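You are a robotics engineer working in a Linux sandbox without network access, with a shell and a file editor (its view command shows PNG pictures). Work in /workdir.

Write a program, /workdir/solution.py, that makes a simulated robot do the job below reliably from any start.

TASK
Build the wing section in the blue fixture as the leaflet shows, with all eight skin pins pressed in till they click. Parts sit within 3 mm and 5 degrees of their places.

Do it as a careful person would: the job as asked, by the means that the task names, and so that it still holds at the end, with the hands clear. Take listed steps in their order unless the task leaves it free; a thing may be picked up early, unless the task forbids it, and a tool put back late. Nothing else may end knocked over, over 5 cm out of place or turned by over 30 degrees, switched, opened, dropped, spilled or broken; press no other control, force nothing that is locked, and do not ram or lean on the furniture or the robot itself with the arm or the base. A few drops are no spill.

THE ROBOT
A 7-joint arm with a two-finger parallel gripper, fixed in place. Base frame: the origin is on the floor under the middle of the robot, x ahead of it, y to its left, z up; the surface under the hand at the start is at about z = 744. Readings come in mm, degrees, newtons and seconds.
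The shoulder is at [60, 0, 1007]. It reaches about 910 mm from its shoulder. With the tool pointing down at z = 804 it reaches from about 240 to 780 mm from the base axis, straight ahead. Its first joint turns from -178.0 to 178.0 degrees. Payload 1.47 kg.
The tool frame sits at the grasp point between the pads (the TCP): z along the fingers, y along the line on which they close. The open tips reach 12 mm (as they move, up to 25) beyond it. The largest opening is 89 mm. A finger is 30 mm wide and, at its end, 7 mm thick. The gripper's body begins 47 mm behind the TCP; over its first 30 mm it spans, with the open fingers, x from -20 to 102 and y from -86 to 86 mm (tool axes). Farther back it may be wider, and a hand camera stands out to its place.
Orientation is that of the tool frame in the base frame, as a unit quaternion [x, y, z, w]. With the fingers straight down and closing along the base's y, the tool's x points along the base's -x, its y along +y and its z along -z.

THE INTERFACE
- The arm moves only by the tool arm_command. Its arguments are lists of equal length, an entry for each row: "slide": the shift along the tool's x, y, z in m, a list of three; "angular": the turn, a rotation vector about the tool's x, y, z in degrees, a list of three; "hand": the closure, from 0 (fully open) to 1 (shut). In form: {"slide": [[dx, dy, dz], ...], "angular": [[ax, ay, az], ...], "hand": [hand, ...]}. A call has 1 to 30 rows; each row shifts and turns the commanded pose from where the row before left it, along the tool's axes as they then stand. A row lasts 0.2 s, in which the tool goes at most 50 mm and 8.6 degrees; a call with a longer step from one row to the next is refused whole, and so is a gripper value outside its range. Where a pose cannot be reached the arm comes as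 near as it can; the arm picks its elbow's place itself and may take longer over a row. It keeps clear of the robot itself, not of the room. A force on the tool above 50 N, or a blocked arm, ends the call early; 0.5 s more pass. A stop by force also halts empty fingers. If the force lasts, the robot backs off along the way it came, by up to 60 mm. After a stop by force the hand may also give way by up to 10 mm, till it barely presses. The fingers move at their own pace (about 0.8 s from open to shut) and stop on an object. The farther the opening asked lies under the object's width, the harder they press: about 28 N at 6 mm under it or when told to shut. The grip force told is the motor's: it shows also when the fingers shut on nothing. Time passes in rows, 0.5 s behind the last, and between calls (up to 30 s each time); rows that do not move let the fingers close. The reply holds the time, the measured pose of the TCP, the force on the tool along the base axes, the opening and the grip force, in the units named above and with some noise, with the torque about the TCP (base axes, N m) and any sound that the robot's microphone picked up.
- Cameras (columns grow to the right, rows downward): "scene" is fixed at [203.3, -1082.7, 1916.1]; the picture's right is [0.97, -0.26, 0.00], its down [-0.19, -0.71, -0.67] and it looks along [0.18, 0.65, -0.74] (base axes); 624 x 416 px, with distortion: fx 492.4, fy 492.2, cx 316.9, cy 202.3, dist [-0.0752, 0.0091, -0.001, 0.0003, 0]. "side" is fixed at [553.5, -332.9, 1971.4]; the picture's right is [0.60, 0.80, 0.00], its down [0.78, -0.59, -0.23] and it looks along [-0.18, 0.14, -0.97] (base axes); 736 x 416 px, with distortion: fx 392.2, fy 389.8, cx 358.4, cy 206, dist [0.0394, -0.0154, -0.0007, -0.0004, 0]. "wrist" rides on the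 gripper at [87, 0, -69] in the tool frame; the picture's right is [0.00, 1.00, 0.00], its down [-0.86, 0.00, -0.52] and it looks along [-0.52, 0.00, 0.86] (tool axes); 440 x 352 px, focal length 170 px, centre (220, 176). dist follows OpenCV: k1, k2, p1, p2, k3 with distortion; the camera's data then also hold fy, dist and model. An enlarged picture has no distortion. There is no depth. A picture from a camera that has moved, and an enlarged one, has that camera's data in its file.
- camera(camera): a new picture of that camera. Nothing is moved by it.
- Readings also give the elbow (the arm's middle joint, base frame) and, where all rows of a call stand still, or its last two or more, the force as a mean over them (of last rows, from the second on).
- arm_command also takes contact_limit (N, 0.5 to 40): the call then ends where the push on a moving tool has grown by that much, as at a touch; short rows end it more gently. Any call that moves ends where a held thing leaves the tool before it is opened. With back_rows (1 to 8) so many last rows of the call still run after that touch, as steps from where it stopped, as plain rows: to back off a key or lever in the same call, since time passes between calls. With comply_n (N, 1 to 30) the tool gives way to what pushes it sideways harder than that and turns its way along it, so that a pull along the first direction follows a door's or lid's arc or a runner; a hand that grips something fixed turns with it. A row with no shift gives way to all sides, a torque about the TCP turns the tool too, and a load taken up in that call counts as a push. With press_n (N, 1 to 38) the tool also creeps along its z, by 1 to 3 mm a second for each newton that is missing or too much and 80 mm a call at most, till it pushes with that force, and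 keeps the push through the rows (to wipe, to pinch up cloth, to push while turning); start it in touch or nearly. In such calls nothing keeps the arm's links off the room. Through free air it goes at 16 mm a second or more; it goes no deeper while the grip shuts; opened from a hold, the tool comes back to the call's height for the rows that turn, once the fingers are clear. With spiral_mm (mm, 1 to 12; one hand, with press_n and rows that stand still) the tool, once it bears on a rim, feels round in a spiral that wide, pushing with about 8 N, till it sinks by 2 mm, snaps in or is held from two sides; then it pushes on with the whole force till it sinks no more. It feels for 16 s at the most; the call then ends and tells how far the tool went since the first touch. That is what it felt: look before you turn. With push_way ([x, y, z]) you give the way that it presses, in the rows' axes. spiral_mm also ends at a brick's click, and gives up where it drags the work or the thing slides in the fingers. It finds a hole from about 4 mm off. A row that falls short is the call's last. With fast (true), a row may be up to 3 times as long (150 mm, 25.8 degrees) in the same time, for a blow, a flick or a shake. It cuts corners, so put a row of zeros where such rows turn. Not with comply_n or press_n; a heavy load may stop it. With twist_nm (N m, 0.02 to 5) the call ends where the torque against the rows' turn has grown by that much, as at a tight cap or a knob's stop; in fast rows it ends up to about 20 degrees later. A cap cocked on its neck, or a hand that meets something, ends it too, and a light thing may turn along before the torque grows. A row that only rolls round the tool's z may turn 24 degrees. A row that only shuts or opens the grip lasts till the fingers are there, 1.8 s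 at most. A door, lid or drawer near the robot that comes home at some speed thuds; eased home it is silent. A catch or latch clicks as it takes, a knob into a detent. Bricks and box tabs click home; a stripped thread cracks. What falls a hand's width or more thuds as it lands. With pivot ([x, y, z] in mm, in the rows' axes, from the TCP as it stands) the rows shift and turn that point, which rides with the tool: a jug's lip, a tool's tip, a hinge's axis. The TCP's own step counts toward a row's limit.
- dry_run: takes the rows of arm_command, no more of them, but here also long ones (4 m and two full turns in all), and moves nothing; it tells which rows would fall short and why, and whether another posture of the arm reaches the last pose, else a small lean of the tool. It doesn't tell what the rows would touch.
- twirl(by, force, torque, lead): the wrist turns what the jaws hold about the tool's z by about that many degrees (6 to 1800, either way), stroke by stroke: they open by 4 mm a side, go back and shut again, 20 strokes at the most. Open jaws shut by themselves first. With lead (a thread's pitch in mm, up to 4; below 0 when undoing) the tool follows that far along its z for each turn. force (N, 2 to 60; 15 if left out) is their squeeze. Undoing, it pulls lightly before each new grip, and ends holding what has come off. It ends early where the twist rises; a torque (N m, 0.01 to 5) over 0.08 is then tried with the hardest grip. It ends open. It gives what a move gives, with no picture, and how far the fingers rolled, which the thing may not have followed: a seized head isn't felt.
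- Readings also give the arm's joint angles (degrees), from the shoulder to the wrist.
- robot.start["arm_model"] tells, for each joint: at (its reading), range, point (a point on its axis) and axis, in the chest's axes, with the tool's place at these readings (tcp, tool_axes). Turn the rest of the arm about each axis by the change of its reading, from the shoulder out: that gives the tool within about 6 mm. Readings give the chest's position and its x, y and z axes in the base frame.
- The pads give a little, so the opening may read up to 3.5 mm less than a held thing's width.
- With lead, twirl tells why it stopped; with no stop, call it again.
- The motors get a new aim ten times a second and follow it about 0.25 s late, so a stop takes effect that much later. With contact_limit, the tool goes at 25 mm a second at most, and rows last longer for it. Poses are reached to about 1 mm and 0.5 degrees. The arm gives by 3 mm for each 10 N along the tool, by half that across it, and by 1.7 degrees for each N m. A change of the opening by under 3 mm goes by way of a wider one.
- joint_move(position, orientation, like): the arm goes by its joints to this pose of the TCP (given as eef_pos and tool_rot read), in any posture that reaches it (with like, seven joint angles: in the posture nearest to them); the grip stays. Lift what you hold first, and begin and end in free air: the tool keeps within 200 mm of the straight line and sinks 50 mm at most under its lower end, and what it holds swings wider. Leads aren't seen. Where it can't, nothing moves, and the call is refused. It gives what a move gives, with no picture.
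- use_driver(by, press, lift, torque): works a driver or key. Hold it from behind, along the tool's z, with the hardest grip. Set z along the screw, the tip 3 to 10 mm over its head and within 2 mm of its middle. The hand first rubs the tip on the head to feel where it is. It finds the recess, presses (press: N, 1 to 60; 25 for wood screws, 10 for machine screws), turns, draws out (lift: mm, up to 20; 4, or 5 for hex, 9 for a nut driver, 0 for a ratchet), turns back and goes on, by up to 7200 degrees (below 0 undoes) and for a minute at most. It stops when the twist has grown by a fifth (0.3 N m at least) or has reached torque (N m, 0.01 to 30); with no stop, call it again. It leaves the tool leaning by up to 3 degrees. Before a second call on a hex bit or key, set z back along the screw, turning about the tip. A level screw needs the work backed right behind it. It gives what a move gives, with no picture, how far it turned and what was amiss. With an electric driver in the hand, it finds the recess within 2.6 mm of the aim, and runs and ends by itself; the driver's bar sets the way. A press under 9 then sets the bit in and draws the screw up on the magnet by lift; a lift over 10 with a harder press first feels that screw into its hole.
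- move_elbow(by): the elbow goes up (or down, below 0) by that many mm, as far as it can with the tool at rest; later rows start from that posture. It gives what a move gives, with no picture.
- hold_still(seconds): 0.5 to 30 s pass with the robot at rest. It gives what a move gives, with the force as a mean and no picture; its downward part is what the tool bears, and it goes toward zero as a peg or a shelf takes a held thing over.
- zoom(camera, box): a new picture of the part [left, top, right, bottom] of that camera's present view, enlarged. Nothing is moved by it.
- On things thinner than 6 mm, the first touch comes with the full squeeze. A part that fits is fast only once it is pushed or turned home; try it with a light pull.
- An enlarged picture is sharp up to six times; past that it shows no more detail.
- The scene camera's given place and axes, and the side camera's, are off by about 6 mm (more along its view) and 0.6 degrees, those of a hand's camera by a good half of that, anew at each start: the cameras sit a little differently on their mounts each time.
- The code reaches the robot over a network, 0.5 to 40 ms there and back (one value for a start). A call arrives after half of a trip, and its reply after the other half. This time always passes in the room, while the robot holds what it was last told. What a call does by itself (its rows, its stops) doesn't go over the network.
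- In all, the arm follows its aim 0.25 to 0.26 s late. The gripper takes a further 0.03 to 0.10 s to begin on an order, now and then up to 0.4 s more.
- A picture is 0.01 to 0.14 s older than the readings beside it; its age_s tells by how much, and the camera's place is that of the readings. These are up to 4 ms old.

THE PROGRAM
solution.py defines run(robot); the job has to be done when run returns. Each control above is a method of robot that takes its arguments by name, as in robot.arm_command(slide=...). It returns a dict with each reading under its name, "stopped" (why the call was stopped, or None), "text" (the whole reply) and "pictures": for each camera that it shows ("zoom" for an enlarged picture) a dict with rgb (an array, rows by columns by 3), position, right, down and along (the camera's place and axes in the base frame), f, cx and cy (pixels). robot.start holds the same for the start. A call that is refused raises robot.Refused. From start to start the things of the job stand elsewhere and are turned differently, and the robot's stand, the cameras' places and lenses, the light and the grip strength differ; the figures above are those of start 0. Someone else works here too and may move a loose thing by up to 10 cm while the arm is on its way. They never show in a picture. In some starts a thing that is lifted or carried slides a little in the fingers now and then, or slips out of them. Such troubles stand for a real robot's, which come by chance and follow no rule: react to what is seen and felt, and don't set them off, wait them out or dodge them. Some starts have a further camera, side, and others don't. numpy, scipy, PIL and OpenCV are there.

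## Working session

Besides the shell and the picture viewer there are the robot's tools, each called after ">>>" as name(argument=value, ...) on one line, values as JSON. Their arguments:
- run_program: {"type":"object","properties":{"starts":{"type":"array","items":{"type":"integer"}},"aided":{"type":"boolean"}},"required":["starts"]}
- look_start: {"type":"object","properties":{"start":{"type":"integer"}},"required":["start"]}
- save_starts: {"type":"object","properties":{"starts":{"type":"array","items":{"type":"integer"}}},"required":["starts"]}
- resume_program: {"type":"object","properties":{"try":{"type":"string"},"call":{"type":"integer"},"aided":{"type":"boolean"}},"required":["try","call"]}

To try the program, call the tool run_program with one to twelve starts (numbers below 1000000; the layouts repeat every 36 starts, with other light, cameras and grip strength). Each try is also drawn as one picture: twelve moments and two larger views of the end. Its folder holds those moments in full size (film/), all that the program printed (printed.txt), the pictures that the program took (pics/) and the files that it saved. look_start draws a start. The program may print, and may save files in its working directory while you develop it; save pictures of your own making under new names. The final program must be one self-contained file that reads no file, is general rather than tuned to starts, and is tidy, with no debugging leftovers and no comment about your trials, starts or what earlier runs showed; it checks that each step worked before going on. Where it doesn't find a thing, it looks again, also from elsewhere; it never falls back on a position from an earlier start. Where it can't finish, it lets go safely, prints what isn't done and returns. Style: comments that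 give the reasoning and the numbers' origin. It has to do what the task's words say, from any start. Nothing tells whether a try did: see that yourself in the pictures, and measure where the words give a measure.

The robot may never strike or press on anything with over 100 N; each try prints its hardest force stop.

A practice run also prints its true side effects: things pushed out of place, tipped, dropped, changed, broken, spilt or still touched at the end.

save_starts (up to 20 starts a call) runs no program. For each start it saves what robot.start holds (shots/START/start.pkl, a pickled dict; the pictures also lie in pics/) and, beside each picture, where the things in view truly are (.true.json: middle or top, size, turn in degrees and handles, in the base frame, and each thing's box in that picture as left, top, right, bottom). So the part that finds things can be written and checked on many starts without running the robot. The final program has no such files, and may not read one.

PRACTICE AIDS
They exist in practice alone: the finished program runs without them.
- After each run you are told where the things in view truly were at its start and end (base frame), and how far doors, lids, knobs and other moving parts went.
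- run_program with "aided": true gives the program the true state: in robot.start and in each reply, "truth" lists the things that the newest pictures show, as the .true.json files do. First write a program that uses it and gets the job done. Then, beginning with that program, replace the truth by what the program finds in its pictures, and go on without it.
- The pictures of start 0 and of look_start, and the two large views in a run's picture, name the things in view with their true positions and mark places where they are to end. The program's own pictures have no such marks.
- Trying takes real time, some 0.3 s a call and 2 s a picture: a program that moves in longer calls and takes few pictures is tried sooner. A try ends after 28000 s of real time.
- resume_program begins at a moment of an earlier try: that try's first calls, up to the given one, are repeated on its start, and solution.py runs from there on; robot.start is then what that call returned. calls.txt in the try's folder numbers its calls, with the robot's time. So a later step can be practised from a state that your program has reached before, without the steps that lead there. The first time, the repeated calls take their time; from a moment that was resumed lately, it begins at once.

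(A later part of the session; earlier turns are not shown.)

```bash
cd /workdir; cat src/60_job*
```

```text
# ---------------------------------------------------------------- the job

LOOK_HEIGHT = 110  # from this far over its grip the camera sees a whole part
CARRY = 85  # a carried part's underside goes this high over the fixture's plate: 20 over the dowels
TOUCH = 8  # N; ends a descent, well under the 16 N at which a part slides in the fingers
HOME = 4.5  # the guides stop a misplaced part 7 mm or more above its seat; its height in the hand is good to 3
MOST_TRIES, MOST_SETBACKS = 70, 12  # the 18 parts take 18 tries if all goes well
MOST_GRASPS = 7  # a part that has been taken so often is moved about no more
# Where to try next when a part lands on its guides; their chamfers catch about 2 mm.
FEEL = [(0, 0), (0, 0), (1.5, 0), (-1.5, 0), (0, 1.5), (0, -1.5)]


def way_up(T):
    """The steepest way for a hand at T that keeps a part between its open fingers."""
    return unit((0, 0, 1) - T[2, 1] * T[:3, 1])


class Grasp:
    """A plan for one part: the grip, the opening, the way up from there, and the pose to bring it to."""

    def __init__(self, part, grip, opening, up, run_up, cost):
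        self.part, self.grip, self.opening, self.up, self.run_up, self.cost = part, grip, opening, up, run_up, cost
        self.goal = self.purpose = None  # "seat", "stand" (a slot to take it from afresh) or "aside" (on the bench)
        self.outcome = None  # how a part that is put aside will come to rest

    def above(self, distance):
        """The tool's pose on its way to the grip. It comes straight down but for the run-up, which saves reach."""
        slanted = min(distance, self.run_up)
        return pose(slanted * self.up) @ shift(z=distance - slanted) @ self.part.T @ self.grip.start


class Job:
    def __init__(self, robot):
        self.robot = robot
        self.arm = Arm(robot)
        self.scene = Scene(robot, self.arm)
        self.width = 0  # of the held part between the pads
        self.setbacks = 0
        self.blocked = []  # poses that the hand could not get down to

    def is_blocked(self, T):
        return any(norm(offset(T, other)) < 4 for other in self.blocked)

    # ---- getting about

    def travel(self, goal):
        """Go by the joints to a pose in free air, by way of a point further in or higher up if something is in the way."""
        arm, scene = self.arm, self.scene
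        q_goal = arm.posture(goal)
        if q_goal is None:
            raise Setback("a pose is out of reach")
        route = [(goal, q_goal)]
        if scene.bench is not None:
            relief, points = scene.relief(scene.bench, 700), hand_points(np.eye(4), arm.gap)[::3]
            if scene.held:
                points = np.vstack([points, apply(scene.grip, scene.held.kind.shape.points[::2])])

            def room(legs):
                stops = [arm.joints] + [q for _, q in legs]
                return min(relief.room(apply(arm.forward(a + s * (b - a))[0], points), 12)
                           for a, b in zip(stops, stops[1:]) for s in np.linspace(0, 1, 14)[1:-1])

            middle, best = arm.forward((arm.joints + q_goal) / 2)[0], room(route)
            for inward, up in ((0, 50), (80, 20), (80, 90), (160, 40), (160, 140), (100, 220), (220, 240)):
                if best > 8:
                    break
                via = pose(-inward * arm.outward(middle[:3, 3]) + (0, 0, up)) @ middle
                if arm.reaches(via):
                    detour = [(via, arm.posture(via)), (goal, q_goal)]
                    if room(detour) > best:
                        route, best = detour, room(detour)
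            if len(route) > 1 or best < 8: devlog('route', len(route), best)  #DEV
        devdrop(self, 'travel', route)  #DEV
        for T, q in route:
            arm.swing(T, q)
            if arm.stopped:
                raise Setback("stopped on the way: " + arm.stopped)

    def look(self, target, distance, yaw, pitch):
        """Take the camera to a viewpoint, or to the nearest one that the arm reaches with room to spare (if any)."""
        arm, scene = self.arm, self.scene
        T = scene.viewpoint(target, distance, yaw, pitch)
        relief = scene.stand is not None and scene.relief(scene.bench, 700)
        for inward, up in sorted(((i, u) for i in range(-180, 400, 30) for u in (0, 50, 100, 160)), key=norm):
            at = pose(-inward * arm.outward(T[:3, 3]) + (0, 0, up)) @ T
            if arm.reaches(at) and (not relief or relief.room(hand_points(at, arm.gap), 20) > 25):
                return self.travel(at)

    # ---- finding things

    def find_fixture(self):
        """The start's pictures give places to look at; failing those, the camera sweeps the space in front of the robot."""
        scene, arm = self.scene, self.arm
        views = [View(picture) for picture in self.robot.start["pictures"].values()]
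        places = [T[:3, 3] for T in scene.fixture_guesses(views, (400, 0), 650, 2)]
        places = [p for p in places if 250 < norm(p[:2]) < 850]
        places += [apply(turn("z", a), (480, 0, BENCH_Z)) for a in (0, 45, -45, 90, -90)]
        arm.fingers(0)  # shut fingers hide least
        for place in places:
            self.look(place, 420, heading(arm.outward(place)), 12)
            view = scene.picture()
            scene.fixture = scene.confirm_fixture(view, place)
            if scene.fixture is not None:
                return view
        raise GiveUp("the blue fixture is nowhere to be seen")

    def survey(self):
        """Look the bench over from above the stand's top, then the fixture from close by, and list the parts."""
        scene = self.scene
        views = [self.find_fixture()]
        F, yaw = scene.fixture, heading(scene.fixture[:, 0])
        for y in (420, 200, -200, -420):
            self.look(apply(F, (110, y, -12)), 440, yaw, 16)
            views += [scene.picture(), scene.picture(apply(F, [(-180, y, 0), (220, y, 0)]))]
        scene.calibrate(views)
        scene.find_bench(views)
        scene.find_stand(views)
        for turned, pitch in ((0, 15), (90, -13), (-90, -13), (0, -13)):
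            self.look(apply(scene.fixture, (10, 0, 0)), 290, yaw + turned, pitch)
            views.append(scene.picture(apply(scene.fixture, FIXTURE.corners)))
        if scene.calibrate(views) < 0.7:
            raise GiveUp("the fixture doesn't match its pictures well enough to work on")
        scene.find_holders(views)
        scene.find_loose(views)
        for x, y in ((0, -400), (0, 420), (280, -400), (280, 420), (-60, -200), (-60, 200)):
            if scene.missing():
                self.look(apply(F, (x, y, -12)), 400, yaw, 5 + x / 12)
                views += [scene.picture(), scene.picture(apply(F, [(x - 180, y, 0), (x + 180, y, 0)]))]
                scene.find_bench(views)
                scene.find_holders(views)
                scene.find_loose(views)
        if scene.missing():
            raise GiveUp("not found: " + ", ".join(scene.missing()))

    def views_of(self, target, distance, radius):
        """Pictures of a spot from four sides, each some 30 degrees off the vertical where the arm allows."""
        yaw, views = heading(self.arm.outward(target)), []
        around = target + radius * np.array([(1, 0, 0), (-1, 0, 0), (0, 1, 0), (0, -1, 0)])
        for turned, pitch in ((70, -12), (0, -10), (0, 30), (-70, -12)):
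            self.look(target, distance, yaw + turned, pitch)
            views.append(self.scene.picture(around))
        return views

    def overview(self):
        """Pictures that together show each place on the bench at least twice."""
        bench, views = self.scene.bench, []
        for x, y in ((-40, -450), (200, -450), (200, -150), (-40, -150), (-40, 150), (200, 150), (200, 450), (-40, 450)):
            self.look(apply(bench, (x, y, 0)), 400, heading(bench[:, 0]), 5 + x / 12)
            views.append(self.scene.picture())
        return views

    def hunt(self, part):
        """Search for a lost part: where it was last known, then all over the bench; and measure it from close by."""
        scene, kind = self.scene, part.kind
        self.arm.fingers(0)
        radius = 50 if kind is PIN else 150
        for everywhere in (False, True):
            if everywhere:
                score, T = scene.locate(part, self.overview(), scene.extent, 4, [part.T, part.rest])
            else:
                x, y = np.clip(apply(inv(scene.bench), part.middle())[:2], scene.extent[::2], scene.extent[1::2])
                views = self.views_of(apply(scene.bench, (x, y, 20)), 330, radius + 100)
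                score, T = scene.locate(part, views, square(x, y, 240), 3, [part.T, part.rest])
            for leeway in (25, np.inf):  # close-ups that were aimed beside it are taken again
                if score < 0.3:
                    break
                aim = apply(T, kind.middle)
                views = self.views_of(aim, 170 + radius / 2, max(radius, 90))
                score, T = scene.locate(part, views, square(*apply(inv(scene.bench), aim)[:2], radius), 2 if kind is PIN else 3, [T])
                devlog('hunt', kind.name, apply(inv(scene.fixture), T[:3, 3]), T[:3, 2], score); devtruth(self, part, T)  #DEV
                if score > kind.proof and norm(apply(T, kind.middle) - aim) < leeway:
                    part.T, part.lost = T, False
                    if slant(T[:3, 2]) < 0.1 and kind not in (RIB, PIN):
                        part.rest = T
                    return scene.check_neighbours(part, views)
        print(f"A {kind.name} has gone astray and can't be found")
        scene.parts.remove(part)

    # ---- taking a part

    def awkwardness(self, T):
        """A cost for a hand that is tilted, or turned away from the pose with its camera outward."""
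        turned = heading(T[..., 0]) - heading(self.arm.outward(T[..., :3, 3]))
        return slant(-T[..., 2]) / 8 + abs((turned + 180) % 360 - 180) / 200

    def grasps(self, parts, grips):
        """All ways to take one of these parts for which the hand has room and reach, the best first."""
        arm, scene, options, ready = self.arm, self.scene, [], []

        @lru_cache(maxsize=None)
        def relief(part, *up):
            return scene.relief(frame_along(part.middle(), np.array(up)), 300)

        for part in parts:
            if part.askew() or not scene.covered(apply(part.T, part.kind.ridge), scene.strays()):
                starts = part.T @ np.array([grip.start for grip in grips])
                options += [(cost + grip.cost + 3 * part.tried.count(grip.cost), part, grip)
                            for cost, grip, lean in zip(self.awkwardness(starts), grips, slant(-starts[..., 2])) if lean < grip.steepest]
        for cost, part, grip in sorted(options, key=lambda option: option[0]):
            while ready and ready[0].cost <= cost:
                yield ready.pop(0)
            T = part.T @ grip.start
            if not arm.stretches_to(T) or self.is_blocked(T):
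                continue
            up = unit(np.round(25 * way_up(T)) / 25)  # rounded, so that like grips share a relief
            # (opening to spare, room beside the fingers, cost): a finger's place is good to 1.5 mm.
            for spare, margin, penalty in ((14, 5, 0), (10, 3, 0.5), (7, 2, 1.5), (5, 1, 3.5)):
                opening = min(grip.span + spare, FULL_GAP) if grip.width else 0
                if relief(part, *up).room(hand_points(T, opening), margin) > 0.5:
                    for run_up in (60, 40, 20):
                        grasp = Grasp(part, grip, opening, up, run_up, cost + penalty)
                        if (all(arm.reaches(grasp.above(distance)) for distance in (LOOK_HEIGHT, run_up, 0))
                                and relief(part, 0, 0, 1).room(hand_points(grasp.above(run_up), opening), margin) > 0.5):
                            ready = sorted(ready + [grasp], key=lambda grasp: grasp.cost)
                            break
                    break
        yield from ready

    def targets(self, part, seat):
        """Where a part may be set in upright, as (pose, relief round it, cost, purpose).

        Its seat, unless a stray part lies there; and for a rib that has fallen or is in the way, the rack's free slots.
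        """
        scene, kind = self.scene, part.kind
        places = [] if seat is None else [(seat, 0, "seat", scene.strays())]
        if kind is RIB and (part.askew() or seat is None):
            places += [(scene.rack @ slot @ way, 3, "stand", scene.parts) for slot in SLOTS for way in (np.eye(4), shift(20) @ turn("z", 180))]
        return [(T, scene.relief(level(T), 260, [part]), cost, purpose) for T, cost, purpose, others in places
                if not scene.covered(apply(T, kind.ridge - (0, 0, kind.top)), [p for p in others if p is not part])]

    def plan(self, targets):
        """The best way to take a part so that the hand also has room at one of that part's targets."""
        arm, best, best_cost = self.arm, None, np.inf
        parts = [part for part in targets if targets[part]]
        for grasp in self.grasps(parts, parts[0].kind.grips) if parts else []:
            if grasp.cost >= best_cost:
                break
            kind = grasp.part.kind
            for (target, relief, extra, purpose), same in product(targets[grasp.part], kind.turns):
                there = target @ same @ grasp.grip.T
                short = self.shortfall(relief, there, grasp.grip.width)
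                cost = grasp.cost + extra + (short > 0) + self.awkwardness(there) / 2
                if (short <= kind.early and cost < best_cost and not self.is_blocked(there)
                        and arm.reaches(there) and arm.reaches(shift(z=70) @ there)):
                    best, best_cost, grasp.goal, grasp.purpose = grasp, cost, target @ same, purpose
        return best

    def places_for(self, grasp):
        """Where a part might be moved to, near places first: the poses that it passes on the bench, and how it comes to rest."""
        scene, part, kind = self.scene, grasp.part, grasp.part.kind
        if grasp.grip.drag:
            for distance in (30, 60, 100, 150):
                for way in grasp.grip.ways:
                    yield [shift(*(s * way)) @ part.T for s in range(5, distance + 1, 5)], shift(*(distance * way)) @ part.T
            return
        flat = scene.laid_flat(kind, turn("x", 90) if grasp.grip.topple else part.T)
        held = flat = turn("z", -heading(flat[:, kind.axis])) @ shift(*-apply(flat, kind.middle)[:2], -scene.bench[2, 3]) @ flat
        if grasp.grip.topple:  # let go on its top edge and 35 degrees off the vertical, it falls on its side
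            edge = shift(y=apply(flat, (0, 0, kind.top))[1])
            held = edge @ turn("x", 55) @ inv(edge) @ flat
        elif kind is RIB and abs(flat[2, 1]) > 0.9:  # on its side: across the rack's teeth, a finger gets under its edge
            for y, yaw in product((-60, 60, -45, 45, -25, 25, 0), (0, 180)):
                T = scene.rack @ shift(10, y, TEETH_TOP) @ turn("z", yaw) @ flat
< truncated lines 264-363 >
...0, contact_limit=TOUCH) for distance in (grasp.run_up, 0))
            if not free and norm(offset(grasp.above(0), arm.T)[:3]) > 2.5:
                self.blocked.append(grasp.above(0))
                raise Setback(f"the fingers met something on the way down to a {part.kind.name}")
            if grip.sink and not arm.stopped:
                arm.move(grasp.above(-grip.sink), step=1, contact_limit=3)
            if not grip.width:  # a poke: the part stays outside the fingers
                scene.held, scene.grip, self.width = part, inv(grip.T), 0
                return
            # The pads square the part up and centre it; only its shift and tilt between them stay as they were.
            slip = offset(grasp.above(0), arm.T) * (1, 0, 1, 0, 1, 0)
            if grip.span > grip.width:  # slowly, so that the part has time to turn
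                arm.fingers(grip.width + 3, rows=round((grip.span - grip.width) / 4))
            arm.fingers(0)
            devlog('grasped', arm.gap, arm.force, slip)  #DEV
            if abs(arm.gap - grip.width) > PAD_GIVE:
                raise Setback(f"the fingers shut to {arm.gap} mm, not on the {part.kind.name}")
            scene.held, scene.grip, self.width = part, inv(grip.T @ nudge(slip)), grip.width
            if self.measure_hold() > (10 if grip.span == grip.width else 25):
                raise Setback(f"the {part.kind.name} does not lie between the fingers as planned")
        except Setback:
            scene.held = None
            arm.fingers(grasp.opening)
            for distance in (grasp.run_up, LOOK_HEIGHT):
                if grasp.above(distance)[2, 3] > arm.aim[2, 3]:
                    arm.move(grasp.above(distance))
            raise
        part.T, part.lost = arm.T @ scene.grip, False

    def lift(self, grasp):
        arm = self.arm
        arm.move(pose(15 * grasp.up) @ arm.aim, step=8)
        self.check_hold()
        if grasp.part.kind is PIN:
            self.glide(grasp.goal[:3, 3])
        arm.rise(self.climb(arm.aim))
        devdrop(self, 'lift')  #DEV
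        self.check_hold()

    def glide(self, toward):
        """Carry the held part low over the bench as far as there is room: a pin that falls from higher up bounces away."""
        arm, scene = self.arm, self.scene
        arm.rise(8, step=8)
        devdrop(self, 'socket')  #DEV
        relief = scene.relief(scene.bench, 700)
        points = np.vstack([hand_points(arm.aim, self.width), apply(arm.aim @ scene.grip, scene.held.kind.shape.points)])[::2]
        line, move = (toward - arm.aim[:3, 3]) * (1, 1, 0), np.zeros(3)
        for s in range(10, int(norm(line)), 10):
            step = s * unit(line)
            if relief.room(points + step, 4 if s < 100 else 35) < 3 or not arm.stretches_to(pose(step) @ arm.aim):
                break
            move = step
        devlog('glide', move, norm(line)); devdrop(self, 'glide', move)  #DEV
        if not arm.move(pose(move) @ arm.aim, step=30):
            raise Setback("stopped on the way: " + arm.stopped)

    def move_aside(self, grasp):
        """Drag or carry the held part to its goal on the bench."""
        arm, scene, part = self.arm, self.scene, grasp.part
        if grasp.grip.drag:
            arm.move(pose(grasp.goal[:3, 3] - part.T[:3, 3] + (0, 0, 1)) @ arm.aim, step=5, contact_limit=15)
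        else:
            self.lift(grasp)
            self.carry_over(grasp.goal)
            arm.move(shift(z=12) @ grasp.goal @ inv(scene.grip), step=12)
            arm.rise(-25, step=3, contact_limit=4)
        self.let_go()
        part.T, part.lost = grasp.outcome, True

    def climb(self, T):
        """How far the tool must rise from T for the held part to clear the work. Pins stand 40 mm over the skin."""
        scene = self.scene
        lowest = min(apply(T @ scene.grip, scene.held.kind.shape.points)[:, 2].min(), hand_points(T, self.width)[:, 2].min())
        return max(15, scene.fixture[2, 3] + CARRY + 20 * (scene.held.kind is PIN) - lowest)

    def holding(self):
        return self.arm.gap > max(self.width - PAD_GIVE, 1.5)

    def check_hold(self):
        if not self.holding():
            raise Setback(f"the {self.scene.held.kind.name} slipped out of the fingers")

    def measure_hold(self, in_the_open=False):
        """See how the part sits in the fingers, and tell by how many mm that has changed. Among other things it may be hidden."""
        scene, kind, before = self.scene, self.scene.held.kind, self.scene.grip
        self.check_hold()
        grip, score = scene.in_fingers()
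        devlog('hold', offset(shift(z=18), grip @ inv(before) @ shift(z=18)), score); devtruth(self, scene.held, self.arm.T @ grip)  #DEV
        if score > kind.proof - 0.15:  # the pads cover some of its edges
            scene.grip = grip
        elif in_the_open:
            raise Setback(f"the {kind.name} can't be made out in the fingers")
        return norm(apply(scene.grip, kind.middle) - apply(before, kind.middle))

    # ---- setting it in

    def carry_over(self, target):
        home = target @ inv(self.scene.grip)
        self.travel(shift(z=self.climb(home)) @ home)
        self.measure_hold(in_the_open=True)

    def lower(self, target):
        """Bring the held part down into its guides, feeling about where it lands on them. Tells whether it got in."""
        arm, scene, kind = self.arm, self.scene, self.scene.held.kind
        relief = scene.relief(level(target), 260)
        self.carry_over(target)
        arm.snapped = False
        for dx, dy in FEEL:
            home = target @ shift(dx, dy) @ inv(scene.grip)
            short = self.shortfall(relief, home, self.width)
            arm.move(shift(z=kind.lead + 7) @ home, step=12)
            self.check_hold()
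            arm.move(shift(z=short or -4) @ home, step=4, contact_limit=TOUCH)
            self.check_hold()
            if arm.stopped == SHORT:
                break
            if kind is PIN and not short and offset(target, arm.T @ scene.grip)[2] < 7:
                for _ in range(2):  # its last 3 mm take about 10 N, and the snap itself may end a push
                    arm.move(shift(z=-8) @ home, step=2, contact_limit=14)
                    devlog('push', offset(target, arm.T @ scene.grip), arm.force, bool(arm.stopped))  #DEV
                    if arm.force[2] > 8:
                        break
            if arm.snapped and kind is PIN:
                return True
            self.measure_hold()
            d = offset(target, arm.T @ scene.grip)
            devlog('in', (dx, dy), d, 'short', short, arm.force, bool(arm.stopped))  #DEV
            if d[2] < min(short, kind.early) + HOME and slant((arm.T @ scene.grip)[:3, 2]) < (10 if kind is PIN else 3):
                return True
            arm.move(shift(z=kind.lead + 7) @ home, step=6)
            self.measure_hold()
        return False

    def let_go(self):
        arm, scene = self.arm, self.scene
        scene.held.T = arm.T @ scene.grip
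        arm.fingers(self.width + 7)
        scene.held = None
        arm.move(pose(30 * way_up(arm.aim)) @ arm.aim, step=8)
        arm.rise(max(15, scene.fixture[2, 3] + 130 - hand_points(arm.aim, arm.gap)[:, 2].min()))

    def press(self, part, point, floor, force):
        """Push a point of a part down to the height `floor` with the shut finger tips. Tells how far above that they came to rest.

        The aim goes no deeper than the arm gives under that force (0.3 mm for each N), so a late stop does no harm.
        """
        arm = self.arm
        arm.fingers(0)
        poses = [level(part.T) @ turn("z", a) @ fingers_down() for a in (0, 180)]
        T = pose(point - part.T[:3, 3]) @ min(poses, key=self.awkwardness)
        self.travel(shift(z=45) @ T)
        arm.move(shift(z=8) @ T, step=12)
        arm.move(shift(z=floor - point[2] - 0.3 * force - 1) @ T, step=3, contact_limit=force)
        devlog('press', offset(T, arm.T), arm.force, bool(arm.stopped))  #DEV
        height = apply(arm.T, (0, 0, tip_depth(0)))[2] - floor
        arm.move(shift(z=70) @ T, step=15)
        return height

    def inspect(self, part, seat):
        """Look at a part in its seat from aside, where its height shows. Gives its offset, or None if it isn't there."""
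        arm, scene, kind = self.arm, self.scene, part.kind
        arm.fingers(0)
        if kind is PIN:
            self.look(apply(seat, kind.middle), 170, heading(arm.outward(seat[:3, 3])), -15)
        else:
            poses = [seat @ turn("z", a) @ shift(0, y, 130) @ fingers_down() for a in (0, 180) for y in (-100, 100)]
            relief = scene.relief(scene.bench, 400)
            poses = [T for T in poses if arm.reaches(T) and relief.room(hand_points(T, 0), 20) > 25]
            self.travel(min(poses, key=lambda T: abs(arm.posture(T) - arm.joints).max()))
        free = (0.7, 0.7, 4, 2, 2, 0) if kind is PIN else (2, 0.5, 5, 1, 3, 0.3)
        part.T, score = scene.measure(part, seat, seat, [scene.portrait(kind, seat)], free, (4, 1, 20, 0, 8, 0))
        d = offset(seat, part.T)
        devlog('seated', kind.name, d, score); devtruth(self, part)  #DEV
        return d if score > kind.proof and norm(d[:2]) < 3 and d[2] > -4 else None

    def push_home(self, part, seat):
        """See that a part that is in its guides is right down, and push it where it is not."""
        kind, felt = part.kind, np.inf
        for pushes in range(4):
            d = self.inspect(part, seat)
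            if d is None:
                break
            part.clicked |= self.arm.snapped
            height = min(d[2], abs(felt) - 0.5)  # by sight or by touch; either is good to about 1 mm
            # A pin that hasn't clicked stands 3 mm high. A pitch of 1 degree lifts the end of a long part by 2 mm.
            if (height < 1 and (part.clicked or pushes > 1)) if kind is PIN else height + 2 * abs(d[4]) < 2.5:
                part.T = part.seat = part.rest = seat
                self.arm.snapped = False
                return
            along = 0 if kind is PIN else np.clip(-20 * d[4], -45, 45)
            point = apply(part.T, (along, 35 * (kind is SKIN), kind.top))
            felt = self.press(part, point, seat[2, 3] + kind.top, 20 + 5 * pushes if kind is PIN else 15)
        part.lost = True
        raise Setback(f"the {kind.name} does not sit in its place")

    def tidy_up(self):
        """After a setback: put a part that is still held back where it was taken, or else note where it fell."""
        arm, part = self.arm, self.scene.held
        if part is None:
            return
        if self.holding():
            try:
                arm.rise(self.climb(arm.aim))
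                (self.carry_over if part.askew() else self.lower)(part.T)
            except Setback as why:
                print(f"It can't be put back: {why}")
        if self.holding():
            arm.rise(-200, step=10, contact_limit=4)  # never let go in the air
        self.let_go()
        part.lost = True

    def fit_in(self, kind, seat):
        """Do the next thing that it takes to fill this seat."""
        scene = self.scene
        for _ in range(3):  # a search may show that a neighbour has moved too
            for part in [p for p in scene.parts if p.lost]:
                self.hunt(part)
        loose = [(p, seat @ same) for p in scene.parts if p.kind is kind and p.seat is None for same in kind.turns]
        if not loose:
            raise GiveUp(f"there is no {kind.name} left")
        part, there = min(loose, key=lambda pair: norm(offset(pair[1], pair[0].T)))
        d = offset(there, part.T)
        if norm(d[:2]) > 3 or slant(part.T[:3, 2]) > 8 or d[2] > kind.lead - 2:  # none stands in the seat's guides yet
            grasp = self.approach(kind, seat)
            for stray in scene.strays():  # it may lean on the part that is taken now
                stray.lost |= norm(stray.middle() - grasp.part.middle()) < 2.5 * kind.shape.points.max() and stray is not grasp.part
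            self.take(grasp)
            if grasp.purpose == "aside":
                return self.move_aside(grasp)
            part, there = grasp.part, grasp.goal
            self.lift(grasp)
            if not self.lower(there):
                self.blocked.append(there @ grasp.grip.T)
                if kind is SPAR and len(self.open_seats(SPAR)) == 2:  # till a spar holds them, the ribs can lean
                    self.doubt(RIB)
                raise Setback(f"the {kind.name} won't go into its place")
            self.let_go()
            if grasp.purpose == "stand":
                part.T = part.rest = there
                return
        self.push_home(part, there)

    def doubt(self, kind):
        """Have the seated parts of this kind inspected again."""
        for part in self.scene.parts:
            if part.kind is kind:
                part.seat = None

    def open_seats(self, kind):
        filled = [part.seat[:3, 3] for part in self.scene.parts if part.kind is kind and part.seat is not None]
        seats = [self.scene.fixture @ seat for seat in kind.seats]
        return [seat for seat in seats if not any(norm(seat[:3, 3] - p) < 5 for p in filled)]

    def build(self):
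        """Fill the seats in the leaflet's order. After a setback the layer is checked again before it is covered."""
        self.survey()
        shaken = set()
        for _ in range(MOST_TRIES):
            kind = next((kind for kind in STEPS if self.open_seats(kind) or kind in shaken), None)
            if kind is None:
                return
            if devstop(self, kind): return  #DEV
            if not self.open_seats(kind):
                shaken.remove(kind)
                self.doubt(kind)
            try:
                self.fit_in(kind, self.open_seats(kind)[0])
            except Setback as why:
                print(f"Trying again: {why}")
                devlog('SETBACK', why)  #DEV
                self.setbacks += 1
                self.tidy_up()
                if self.setbacks > MOST_SETBACKS:
                    raise GiveUp("too much has gone wrong") from why
                shaken.add(kind)
        raise GiveUp("the work makes no headway")

    def leave(self):
        """Put down what is still held, and take the hand up and away from the work."""
        self.tidy_up()
        self.arm.rise(80, contact_limit=15)

    def undone(self):
        seated = [part.kind for part in self.scene.parts if part.seat is not None]
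        return [f"{len(kind.seats) - seated.count(kind)} x {kind.name}" for kind in STEPS if seated.count(kind) < len(kind.seats)]


def run(robot):
    job = Job(robot)
    try:
        job.build()
    except Exception as why:  # whatever it is, the hand must not be left holding something over the work
        print(f"Stopping: {why}")
        devraise()  #DEV
    job.leave()
    print("Not in place: " + ", ".join(job.undone()) if job.undone() else "The wing section is built and all eight pins are home.")
```

```bash
cd /workdir; sed -n 255,370p src/60_job.py
```

```text
            return
        flat = scene.laid_flat(kind, turn("x", 90) if grasp.grip.topple else part.T)
        held = flat = turn("z", -heading(flat[:, kind.axis])) @ shift(*-apply(flat, kind.middle)[:2], -scene.bench[2, 3]) @ flat
        if grasp.grip.topple:  # let go on its top edge and 35 degrees off the vertical, it falls on its side
            edge = shift(y=apply(flat, (0, 0, kind.top))[1])
            held = edge @ turn("x", 55) @ inv(edge) @ flat
        elif kind is RIB and abs(flat[2, 1]) > 0.9:  # on its side: across the rack's teeth, a finger gets under its edge
            for y, yaw in product((-60, 60, -45, 45, -25, 25, 0), (0, 180)):
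                T = scene.rack @ shift(10, y, TEETH_TOP) @ turn("z", yaw) @ flat
                yield [T], T
        elif kind is SPAR and abs(flat[2, 1]) > 0.9:
            # Let go with its middle 6 mm beyond the rack's edge, it tips off, top up: it stands, or leans there at 45 degrees.
            held = flat = turn("z", 90 - heading(flat[:, 2])) @ flat
            edges = [scene.rack @ shift(x) @ turn("z", side) @ shift(0, -84, TEETH_TOP)
                     for x in (10, 40, -20, 52, -32) for side in (180, 0)]
            landing = [(x, y, -TEETH_TOP) for x in (-110, 0, 110) for y in range(-60, 0, 6)]
            others = [p for p in scene.parts if p is not part and p.seat is None]
            for edge in sorted(edges, key=lambda edge: scene.covered(apply(edge, landing), others)):
                yield [edge @ shift(0, -6) @ flat], edge @ turn("x", 45) @ shift(0, -12.4) @ flat
        x0, x1, y0, y1 = scene.extent
        spots = np.random.default_rng(0).uniform((x0, y0, 0, 0), (x1, y1, 360, 500), (20000, 4))  # x, y, heading, luck
        distance = norm(spots[:, :2] - apply(inv(scene.bench), part.middle())[:2], axis=1)
        for x, y, yaw, _ in spots[np.argsort(distance + spots[:, 3])]:
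            spot = scene.bench @ shift(x, y) @ turn("z", yaw)
            yield [spot @ held], spot @ flat

    def plan_aside(self, part, targets):
        """For a part that can't be taken as it lies: a way to move it to where it can be, or at least off the fixture."""
        arm, scene, kind, now, fallback = self.arm, self.scene, part.kind, part.T, None
        relief = scene.relief(scene.bench, 700, [part])
        liftable = [grip for grip in kind.handles if not (grip.drag or grip.topple)]
        holds = list(islice(self.grasps([part], kind.handles + (kind.grips if part.askew() else [])), 4))
        for grasp in chain(holds, self.grasps([part], pokes(part, scene.bench))):
            body = np.vstack([kind.shape.points, hand_points(grasp.grip.T, grasp.opening)])
            trials = 0
            for path, outcome in self.places_for(grasp):
                goal, T = path[-1], path[-1] @ grasp.grip.T
                points = apply(outcome if grasp.grip.topple else goal, kind.shape.points[::3])
                if (relief.room(points, 3 if grasp.grip.drag else 8) < -1 or not scene.on_bench(points, 25)
                        or any(relief.room(apply(S, body), 0) < -1 for S in path)
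                        or not (arm.reaches(T) and arm.reaches(shift(z=100) @ T))):
                    continue
                part.T, trials = outcome, trials + 1
                works = self.plan({part: targets}) or (grasp.grip.drag or grasp.grip.topple) and next(self.grasps([part], liftable), None)
                part.T = now
                grasp = copy(grasp)
                grasp.goal, grasp.outcome, grasp.purpose = goal, outcome, "aside"
                if works:
                    return grasp
                fallback = fallback or grasp
                if trials == 60:
                    break
        return fallback if scene.on_fixture(part) else None

    def choose(self, kind, seat):
        """The next grasp. A stray part goes first where that can be done: more parts round it would only box it in."""
        loose = [p for p in self.scene.parts if p.kind is kind and p.seat is None]
        for askew in (True, False):
            targets = {part: self.targets(part, seat) for part in loose if part.askew() == askew}
            asides = (self.plan_aside(part, targets[part]) for part in targets if len(part.tried) < MOST_GRASPS)
            grasp = self.plan(targets) or next(filter(None, asides), None)
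            if grasp:
                return grasp
        # A rib that lies flat against a seated one leaves no room for a finger, so that one goes back to the rack first.
        neighbours = [p for p in self.scene.parts if p.kind is kind is RIB and p.seat is not None and len(p.tried) < MOST_GRASPS
                      and any(abs(apply(inv(p.T), stray.middle())[1]) < 55 for stray in self.scene.strays())]
        grasp = self.plan({rib: self.targets(rib, None) for rib in neighbours})
        if grasp is None:
            raise GiveUp(f"there is no way to take the next {kind.name}")
        return grasp

    @staticmethod
    def shortfall(relief, T, width):
        """How far above the pose T the hand has to stop, to have room for letting go."""
        return max(0, 1.5 - relief.room(hand_points(T, width + 7), 2))

    def approach(self, kind, seat):
        """Choose a grasp, hover over the part and measure it there; it may have been moved since it was last seen."""
        scene = self.scene
        for _ in range(3):
            grasp = self.choose(kind, seat)
            part = grasp.part
            devgrasp(self, grasp)  #DEV
            self.travel(grasp.above(LOOK_HEIGHT))
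            self.arm.fingers(grasp.opening)
            if part.askew():
                free, spread = BARELY, None
            else:
                free = {PIN: (3, 3, 0.3, 1, 1, 0), RIB: (10, 3, 0.3, 1.5, 0.1, 1)}.get(kind, ON_BENCH)
                spread = None if kind in (PIN, RIB) else (60, 10, 0, 0, 0, 3)
            T, score = scene.measure(part, part.T, level(part.T), [scene.portrait(kind, part.T)], free, spread)
            moved = norm(offset(part.T, T)[:3])
            devlog('hover', kind.name, offset(part.T, T), score); devtruth(self, part, T)  #DEV
            if score < kind.proof + (-0.1 if part.askew() else 0.1):
                part.lost = True
                raise Setback(f"a {kind.name} is not where it was")
            part.rest, part.T = part.rest if part.askew() else T, T
            if moved < 3:
                return grasp
        raise Setback(f"the {kind.name}'s place is uncertain")

    def take(self, grasp):
        """Come down, grip, and see that the part is between the fingers as planned."""
        arm, scene, part, grip = self.arm, self.scene, grasp.part, grasp.grip
        try:
            part.seat, part.lost = None, True  # till it is known to be in the hand
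            part.tried.append(grip.cost)
            arm.move(grasp.above(60))
            free = all(arm.move(grasp.above(distance), step=10, contact_limit=TOUCH) for distance in (grasp.run_up, 0))
            if not free and norm(offset(grasp.above(0), arm.T)[:3]) > 2.5:
                self.blocked.append(grasp.above(0))
                raise Setback(f"the fingers met something on the way down to a {part.kind.name}")
            if grip.sink and not arm.stopped:
                arm.move(grasp.above(-grip.sink), step=1, contact_limit=3)
            if not grip.width:  # a poke: the part stays outside the fingers
                scene.held, scene.grip, self.width = part, inv(grip.T), 0
```

```bash
cd /workdir; cat src/20_models.py
```

```text
# ---------------------------------------------------------------- the kit
# All sizes were measured in close-up pictures. The fixture's frame lies on top of its plate, midway
# between the dowels: x runs from the ribs' noses (the brass bar's side) to their tails, y along the span.

STATIONS = (-96, -48, 0, 48, 96)  # the combs' slots
HOLES = (-72, -24, 24, 72)  # the pin holes along a spar
PLATE = [("blue", box(-109.6, 131.6, -149.5, 149.5, -12, 0))]
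PLATE += [("blue", prism([(s * 123.2, 0), (s * 148, 0), (s * 148, 50), (s * 125.9, 50), (s * 123.2, 47.3)], 0, -31.9, 31.9))
          for s in (-1, 1)]
TEETH = [("grey", prism([(a, 0), (b, 0), (b, 8), (b - 1.3, 11.8), (a + 1.3, 11.8), (a, 8)], 0, x - 7.9, x + 7.9))
         for x in (-60, 60) for a, b in zip((-115,) + tuple(y + 3.7 for y in STATIONS), tuple(y - 3.7 for y in STATIONS) + (115,))]
FIXTURE = Shape(PLATE + TEETH + [(None, box(-39, -29, -116, 116, 0, 7))], step=5)


def notch(x, half, floor):
    """A notch in a rib's top edge, with its lead-in chamfers, from tail to nose."""
    return [(x + half + 1.45, 50), (x + half, 48), (x + half, floor), (x - half, floor), (x - half, 48), (x - half - 1.45, 50)]


RIB_OUTLINE = ([(-102.8, 16), (-99.8, 6.7), (-94.6, 1.9), (-88, 0), (-39.6, 0), (-39.6, 8.7), (-28.4, 8.7), (-28.4, 0),
                (127.8, 0), (127.8, 5), (117, 17), (103, 29.5), (85.6, 42.2)]
               + notch(60, 7.5, 32) + notch(20, 6.4, 38) + notch(-20, 6.4, 38) + notch(-60, 7.5, 32)
               + [(-81.7, 45.8), (-94, 36.9), (-100.8, 25.8)])
RIB_HOLES = ((-84, 20.7, 8.4), (0, 21, 10.3), (39, 21, 10.3), (90, 17, 8.4))
RIB_BODY = [("green", prism(RIB_OUTLINE, 1, -2.95, 2.95))]
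RIB_BODY += [("green", mark(circle(*hole, n=12), 1, 2.95 * s, s)) for hole in RIB_HOLES for s in (-1, 1)]

SPAR_OUTLINE = [(-122, 36), (-122, 0)] + [(x + dx, z) for x in STATIONS for dx, z in ((-3.5, 0), (-3.5, 18), (3.5, 18), (3.5, 0))]
SPAR_OUTLINE += [(122, 0), (122, 36)]
SPAR_BODY = [("polished", prism(SPAR_OUTLINE, 1, -7.05, 7.05))] + [("polished", mark(circle(x, 0, 2.5, 8), 2, 36)) for x in HOLES]

STRINGER_BODY = [("gold", box(-122, 122, -6, 6, -6, 6))]

SKIN_OUTLINE = [(s * x, s * y) for s in (-1, 1) for x, y in ((122, -69), (122, -18), (148, -12), (148, 12), (122, 18), (122, 69))]
SKIN_BODY = [("white", prism(SKIN_OUTLINE, 2, 0, 3)), ("red", prism(circle(0, 0, 10.9), 2, 3, 27))]
SKIN_BODY += [("white", mark(circle(x, y, 2.6, 8), 2, 3)) for x in HOLES for y in (-60, 60)]
SKIN_BODY += [("white", mark(circle(x, 0, 3.5, 10), 2, 3)) for x in (-136, 136)]

# A pin's origin is its shoulder, which ends up on the skin.
PIN_BODY = [("grey", cone(-13.9, -10.8, 0.7, 2)), ("grey", cone(-10.8, 0, 2, 2)), ("orange", cone(0, 26.1, 5.95, 5.95, 20)),
            ("orange", cone(26.1, 28.1, 5.95, 4.35)), ("grey", cone(28.1, 34.1, 3, 3)), ("grey", cone(34.1, 36.7, 4.45, 4.45))]

# The rib rack and the pin bar have their origins on the bench; SLOTS and SOCKETS are what stands in them.
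SLOTS = [shift(0, y, 8) for y in (-68, -34, 0, 34, 68)]
TEETH_TOP = 21.5
RACK_BODY = [("white", box(-79.6, 99.8, -83.9, 83.9, 0, 8))]
RACK_BODY += [("white", box(x - 7.9, x + 7.9, max(y - 13.5, -84), min(y + 13.5, 84), 8, TEETH_TOP))
              for x in (-60, 80) for y in (-85, -51, -17, 17, 51, 85)]
SOCKETS = [shift(36 * (i - 3.5), 0, 20.3) for i in range(8)]
BAR_BODY = [("white", box(-146, 146, -14, 14, 0, 20.3))]
RACK, BAR = Shape(RACK_BODY), Shape(BAR_BODY)
BENCH = Shape([(None, box(-1500, 1500, -1500, 1500, -10, 0))])
DOWELS = Shape([(None, prism(circle(0, y, 3, 8), 2, 50, 64)) for y in (-136, 136)])
# The leaflet's board, 420 x 300, leans back by 30 degrees from its front edge (the origin).
STAND = Shape([("white", prism([(0, 0), (0, 5), (148, 266), (175, 266), (175, 0)], 1, -210, 210))], step=10)


def tip_depth(gap):
    """How far the finger tips reach beyond the TCP: they swing on 55 mm links, from 25 to 12 when wide open."""
    return np.sqrt(55 ** 2 - (gap / 2 - 8.85) ** 2) - 30


@lru_cache(maxsize=None)
def hand_shape(gap):
    """The gripper in the tool's frame: the body, the box on its back, the wrist, the finger plates and their links."""
    g, tip, wide = gap / 2, tip_depth(gap), 53 + 0.37 * gap
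    pieces = [box(-30, 30, -wide, wide, -90, -47), box(-38, 38, -wide, wide, -160, -90), box(-53, 0, -17, 17, -113, -76),
              box(-50, 50, -50, 50, -300, -160)]
    # Lines across the broad faces, so that a standing pin can't get in between the edges unnoticed.
    lines = [(10, wide, -47), (20, wide, -47), (53, 17, -88), (53, 17, -100)] + [(30, wide, z) for z in (-58, -69, -80)]
    pieces += [mark(rectangle(x, y), 2, z) for x, y, z in lines + [(38, wide, z) for z in range(-150, -90, 12)]]
    link = [(g, tip - 7), (g + 13.5, tip - 7), (g + 14, tip - 35), (g + 18, tip - 48), (wide, -47), (g, -47)]
    for s in (-1, 1):
        pieces += [box(-15.5, 15.5, s * g, s * (g + 7.5), tip - 40, tip), prism([(s * y, z) for y, z in link], 0, -10, 10)]
    return Shape([("black", piece) for piece in pieces], step=3)


CAMERA_HOUSING = Shape([("black", box(70, 102, -25, 25, -100, -58))], step=6)


def hand_points(T, gap):
    """Points all over the hand at the pose T, to test its room with."""
    return apply(T, np.vstack([hand_shape(round(gap)).points, CAMERA_HOUSING.points]))


def fingers_down(width=0):
    """The tool's pose with the tips at the origin, when the fingers are that far apart."""
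    return turn("x", 180) @ shift(z=-tip_depth(width))


class Grip:
    """A way to hold a part: the tool's pose T in the part's frame, and the width between the pads."""

    def __init__(self, T, width, cost, sink=0, drag=False):
        self.T, self.width, self.cost = T, width, cost
        self.start, self.span = T, width  # the pose that the open hand comes to, and what lies between its fingers
        self.steepest = 63  # how far from the vertical the hand may lean
        self.sink = sink  # it goes this much deeper if nothing stops it
        self.drag = drag  # too weak or too far off balance to lift the part
        self.ways = circle(0, 0, 1, 12)  # in which it can drag the part
        self.topple = False  # it holds the part upside down, only to lay it on its side


def top_grips(x, floor, yaw, width, cost, tilts=(0, 10, -10, 20, -20, 30, -30), drag=False):
    """Grips from above: the pads are at x along the part and reach down to the height `floor`.

    The camera is on the part's +x side before the turn by yaw. Tilted grips reach farther.
    """
    return [Grip(shift(x, 0, floor + 15.5 * abs(np.sin(np.radians(tilt)))) @ turn("z", yaw) @ turn("y", tilt) @ fingers_down(width),
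                 width, cost, drag=drag) for tilt in tilts]


def rolled_grips(x, top, width, cost, most, tilts):
    """Grips that come down at an angle to a part's sides and turn it about its bottom edge as they shut.

    They stand up a part that leans; the pads slide readily, as their friction cone is only about 20 degrees wide.
    The open tips must pass the top edge by `overlap`.
    """
    grips = []
    for roll, overlap in ((12, 22), (12, 14), (22, 14), (30, 12), (30, 7), (40, 12), (40, 7)):
        if roll > most:
            break
        span = width * np.cos(np.radians(roll)) + 2 * top * np.sin(np.radians(roll))
        floor = top * np.cos(np.radians(roll)) - overlap - (25 - tip_depth(span + 7))
        for yaw, side in ((0, 1), (0, -1), (180, 1), (180, -1)):
            for grip in top_grips(x, floor, yaw, width, cost + roll / 6 + 12 / overlap + (yaw > 0) * np.sign(x) / 2, tilts):
                grip.start, grip.span = turn("x", side * roll) @ grip.T, span
                grip.steepest = 63 if roll < 25 else 40  # a part that lies flatter is pushed away instead
                grips.append(grip)
    return grips


def corner_grip(T, tilt, width, cost):
    """A grip for a part that has fallen over with T's x axis down; the pads' corners reach down to T's origin.

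    The fingers lean by `tilt` from the part's own vertical, so they can both take it and stand it up.
    """
    return Grip(T @ turn("y", -tilt) @ shift(-15.5) @ turn("z", 180) @ fingers_down(width), width, cost, sink=2)


DRAG_TILTS = (0, 25, -25, 45, -45)  # a hand that leans far draws in what lies at the end of its reach


def side_grips(x, half, width, cost, tilts=(0, 25, -25), drag=False):
    """Grips across the height of a part that lies on its side, the tips 1 mm short of the bench."""
    return [Grip(shift(0, 0, width / 2) @ turn("x", 90 * s) @ grip.T, width, cost, drag=drag)
            for s in (1, -1) for yaw in (0, 180) for grip in top_grips(x, 1 - half, yaw, width, cost, tilts)]


def bottom_grips(places, top, floors, width, steepest):
    """Grips on the bottom edge of a part that has landed on its top."""
    over, grips = shift(z=top) @ turn("x", 180), []
    for x, cost in places:
        grips += [grip for floor in floors for yaw in (0, 180) for grip in top_grips(x, floor, yaw, width, cost + floor / 20, (0, 20, -20))]
        grips += rolled_grips(x, top, width, cost + 1, steepest, (0, 15, -15))
    for grip in grips:
        grip.T, grip.start, grip.topple = over @ grip.T, over @ grip.start, True
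    return grips


def pokes(part, bench):
    """Not grips at all, but places beside a part from which the shut fingers can push it.

    Leaning over it they draw in what is out of reach; with a corner they push a pin along what it has rolled against.
    """
    points, grips = apply(part.T, part.kind.shape.points[::2]), []
    for yaw in range(0, 360, 15):
        at = pose((*part.middle()[:2], points[:, 2].min() + 2), bench[:3, :3]) @ turn("z", yaw)
        x, y, z = apply(inv(at), points).T
        ahead, rear = abs(y) < 22, np.argmin(x)
        if x[ahead].min() < -35:  # a long part that is pushed from its end would swerve
            continue
        options = [(shift(np.min((x - z * np.tan(np.radians(tilt)))[ahead]) - 7, aside), tilt)
                   for tilt in (0, 20, 35, 50) for aside in ((0, y[rear] + 9, y[rear] - 9) if part.kind is PIN else (0,))]
        if part.kind is PIN:
            options += [(shift(x[rear] - 19, y[rear] + side * lap) @ turn("z", 90 * side), 0) for side in (1, -1) for lap in (2, 5)]
        for corner, tilt in options:
            grips.append(corner_grip(inv(part.T) @ at @ corner, -tilt, 0, 9))
            grips[-1].sink, grips[-1].drag, grips[-1].ways = 0, True, [at[:2, 0]]
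    return grips


class Kind:
    """What the program knows about one sort of part."""

    def __init__(self, name, body, colour, grips, handles, seats, turns, lead, top, early=0.0, rolls=(0,), axis=0, step=3.0):
        self.name, self.shape, self.colour = name, Shape(body, step), colour
        self.grips = grips  # to put it in with
        self.handles = handles  # only to move it about on the bench
        self.seats = seats  # in the fixture's frame
        self.turns = [turn("z", a) for a in turns]  # turns about the vertical that leave it the same
        self.rolls, self.axis = rolls, axis  # the same about its long axis (0: x, 2: z)
        self.lead = lead  # from first meeting its guides to its seat
        self.top = top  # where it can be pressed on
        self.early = early  # it stands by itself this far above its seat and can be pushed home from there
        self.proof = 0.5 if axis else 0.6  # a fit that scores more is real; a pin's few edge points score less
        self.middle = self.shape.points[self.shape.colours == colour].mean(0)
        self.ridge = np.array([(x, 0, top) for x in (range(-100, 101, 2) if axis == 0 else [0])])


def rib_kind():
    """Held 25 mm behind its middle, a rib shows its tail to the camera. Lying flat, it can be held by the middle tooth."""
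    grips = [grip for x, floor, cost in ((25, 24, 0), (5, 24, 1), (45, 24, 1), (-15, 24, 1.5), (-40, 24, 2), (25, 39, 3),
                                         (-15, 39, 4), (70, 14, 4), (-78, 14, 5), (100, 8, 7))
             for yaw in (0, 180) for grip in top_grips(x, floor, yaw, 6, cost + yaw / 180)]
    grips += [grip for x, top, cost in ((25, 50, 0), (0, 50, 0.5), (-25, 50, 1), (-85, 42, 4), (100, 36, 6))
              for grip in rolled_grips(x, top, 6, cost + 1, 22, (0, 15, -15))]
    grips += [corner_grip(shift(0, s * depth, 39.5 + (5 + depth) * np.tan(np.radians(tilt))) @ turn("z", 90 * s), tilt, 27.2, cost)
              for s in (1, -1) for depth, tilt, cost in ((2, 30, 2), (2, 40, 2.5), (0, 50, 4.5))]
    handles = [grip for x in (10, 0, 25, -15, 40, -30, 54, -44, 68, -58) for grip in side_grips(x, 3, 50, ((x - 10) / 25) ** 2)]
    handles += bottom_grips([(x, abs(x - 10) / 25) for x in (10, 35, -15, 60, -55, 85, -75)], 50, (24, 39), 6, 40)
    return Kind("rib", RIB_BODY, "green", grips, handles, [shift(0, y, 0) for y in STATIONS], (0,), lead=12, top=50)


def spar_kind():
    """At 24 mm from the middle the fingers go down between two ribs and the camera sees the spar's end.

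    From about 70 mm off the middle its weight begins to turn it between the pads.
    """
    grips = [grip for x in range(-78, 79, 6) for floor in (10, 19) for s in (1, -1)
             for grip in top_grips(x, floor, 90 - 90 * s, 14, (x / 40) ** 2 + (s * x < 20) + (floor - 10) / 10)]
    grips += [grip for x in (-72, -48, -24, 0, 24, 48, 72) for grip in rolled_grips(x, 36, 14, (x / 40) ** 2, 40, (0, 15, -15, 30, -30))]
    handles = [grip for x in (0, 24, -24, 48, -48) for grip in side_grips(x, 7, 36, (x / 24) ** 2)]
    handles += bottom_grips([(x, (x / 40) ** 2) for x in (0, 24, -24, 66, -66)], 36, (19, 26), 14, 40)
    handles += [grip for x in (-124, -110, -90, -70, 70, 90, 110, 124)
                for grip in side_grips(x, 7, 36, 6 + abs(x) / 50, DRAG_TILTS, drag=True)]
    handles += [grip for x in (-112, -96, -48, 0, 48, 96, 112) for floor in (10, 29) for yaw in (0, 180)
                for grip in top_grips(x, floor, yaw, 14, abs(x) / 50 + floor / 15, DRAG_TILTS, drag=True)]
    return Kind("spar", SPAR_BODY, "polished", grips, handles, [shift(x, 0, 14) @ turn("z", 90) for x in (60, -60)], (0, 180),
                lead=36, top=36, early=20)


def stringer_kind():
    grips = [grip for x in (-78, -66, -48, -24, 0, 24, 48, 66, 78) for s in (1, -1)
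             for grip in top_grips(x, -3.5, 90 - 90 * s, 12, (x / 50) ** 2 + 2 * (s * x < 20))]
    handles = [grip for x in (-124, -112, -96, -48, 0, 48, 96, 112, 124) for floor in (-3.5, 3) for yaw in (0, 180)
               for grip in top_grips(x, floor, yaw, 12, abs(x) / 50 + 3 * (floor > 0), DRAG_TILTS, drag=True)]
    return Kind("stringer", STRINGER_BODY, "gold", grips, handles, [shift(x, 0, 44) @ turn("z", 90) for x in (20, -20)], (0, 180),
                lead=12, top=6, rolls=(0, 90, 180, 270))


def skin_kind():
    grips = [grip for yaw in range(0, 360, 30) for grip in top_grips(0, 7, yaw, 22, 0.5 * (yaw % 180 > 0))]
    return Kind("skin", SKIN_BODY, "white", grips, [], [shift(0, 0, 50) @ turn("z", 90)], (0, 180), lead=14, top=3, step=4)


def pin_kind():
    grips = [grip for yaw in range(0, 360, 45) for grip in top_grips(0, 5, yaw, 12, 0)]
    grips += [corner_grip(shift(5, 0, z), tilt, 12, 2) for tilt, z in ((30, 17), (40, 20))]
    # One that has rolled against something is taken near one end, or between both ends by the edge of the pads.
    ways = [(x, 0, 0, 0, 12, abs(x - 13) / 8) for x in (13, 24, 2, 33, -7)] + [(-19, 0, 0, 0, 4, 5), (47, 0, 0, 0, 9, 5)]
    ways += [(11.5, y, 90 + skew, 0, 51, 4 + abs(y) / 4 + abs(skew) / 5) for y in (0, 7, -7, 10, -10, 13, -13) for skew in (0, 12, -12)]
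    ways += [(12, 0, yaw, tilt, width, cost) for yaw, width, cost in ((0, 12, 0), (90, 51, 4)) for tilt in (25, -25, 45, -45)]
    handles = [Grip(turn("y", -90) @ shift(x, y, -5) @ turn("z", yaw + half) @ turn("y", tilt) @ shift(-15.5 * np.sign(tilt))
                    @ fingers_down(width), width, cost) for x, y, yaw, tilt, width, cost in ways for half in (0, 180)]
    return Kind("pin", PIN_BODY, "orange", grips, handles, [shift(x, y, 53) for y in HOLES[::-1] for x in (60, -60)], range(0, 360, 45),
                lead=14, top=37, early=4, rolls=range(0, 360, 2), axis=2, step=1.5)


STEPS = RIB, SPAR, STRINGER, SKIN, PIN = rib_kind(), spar_kind(), stringer_kind(), skin_kind(), pin_kind()  # the leaflet's order
```

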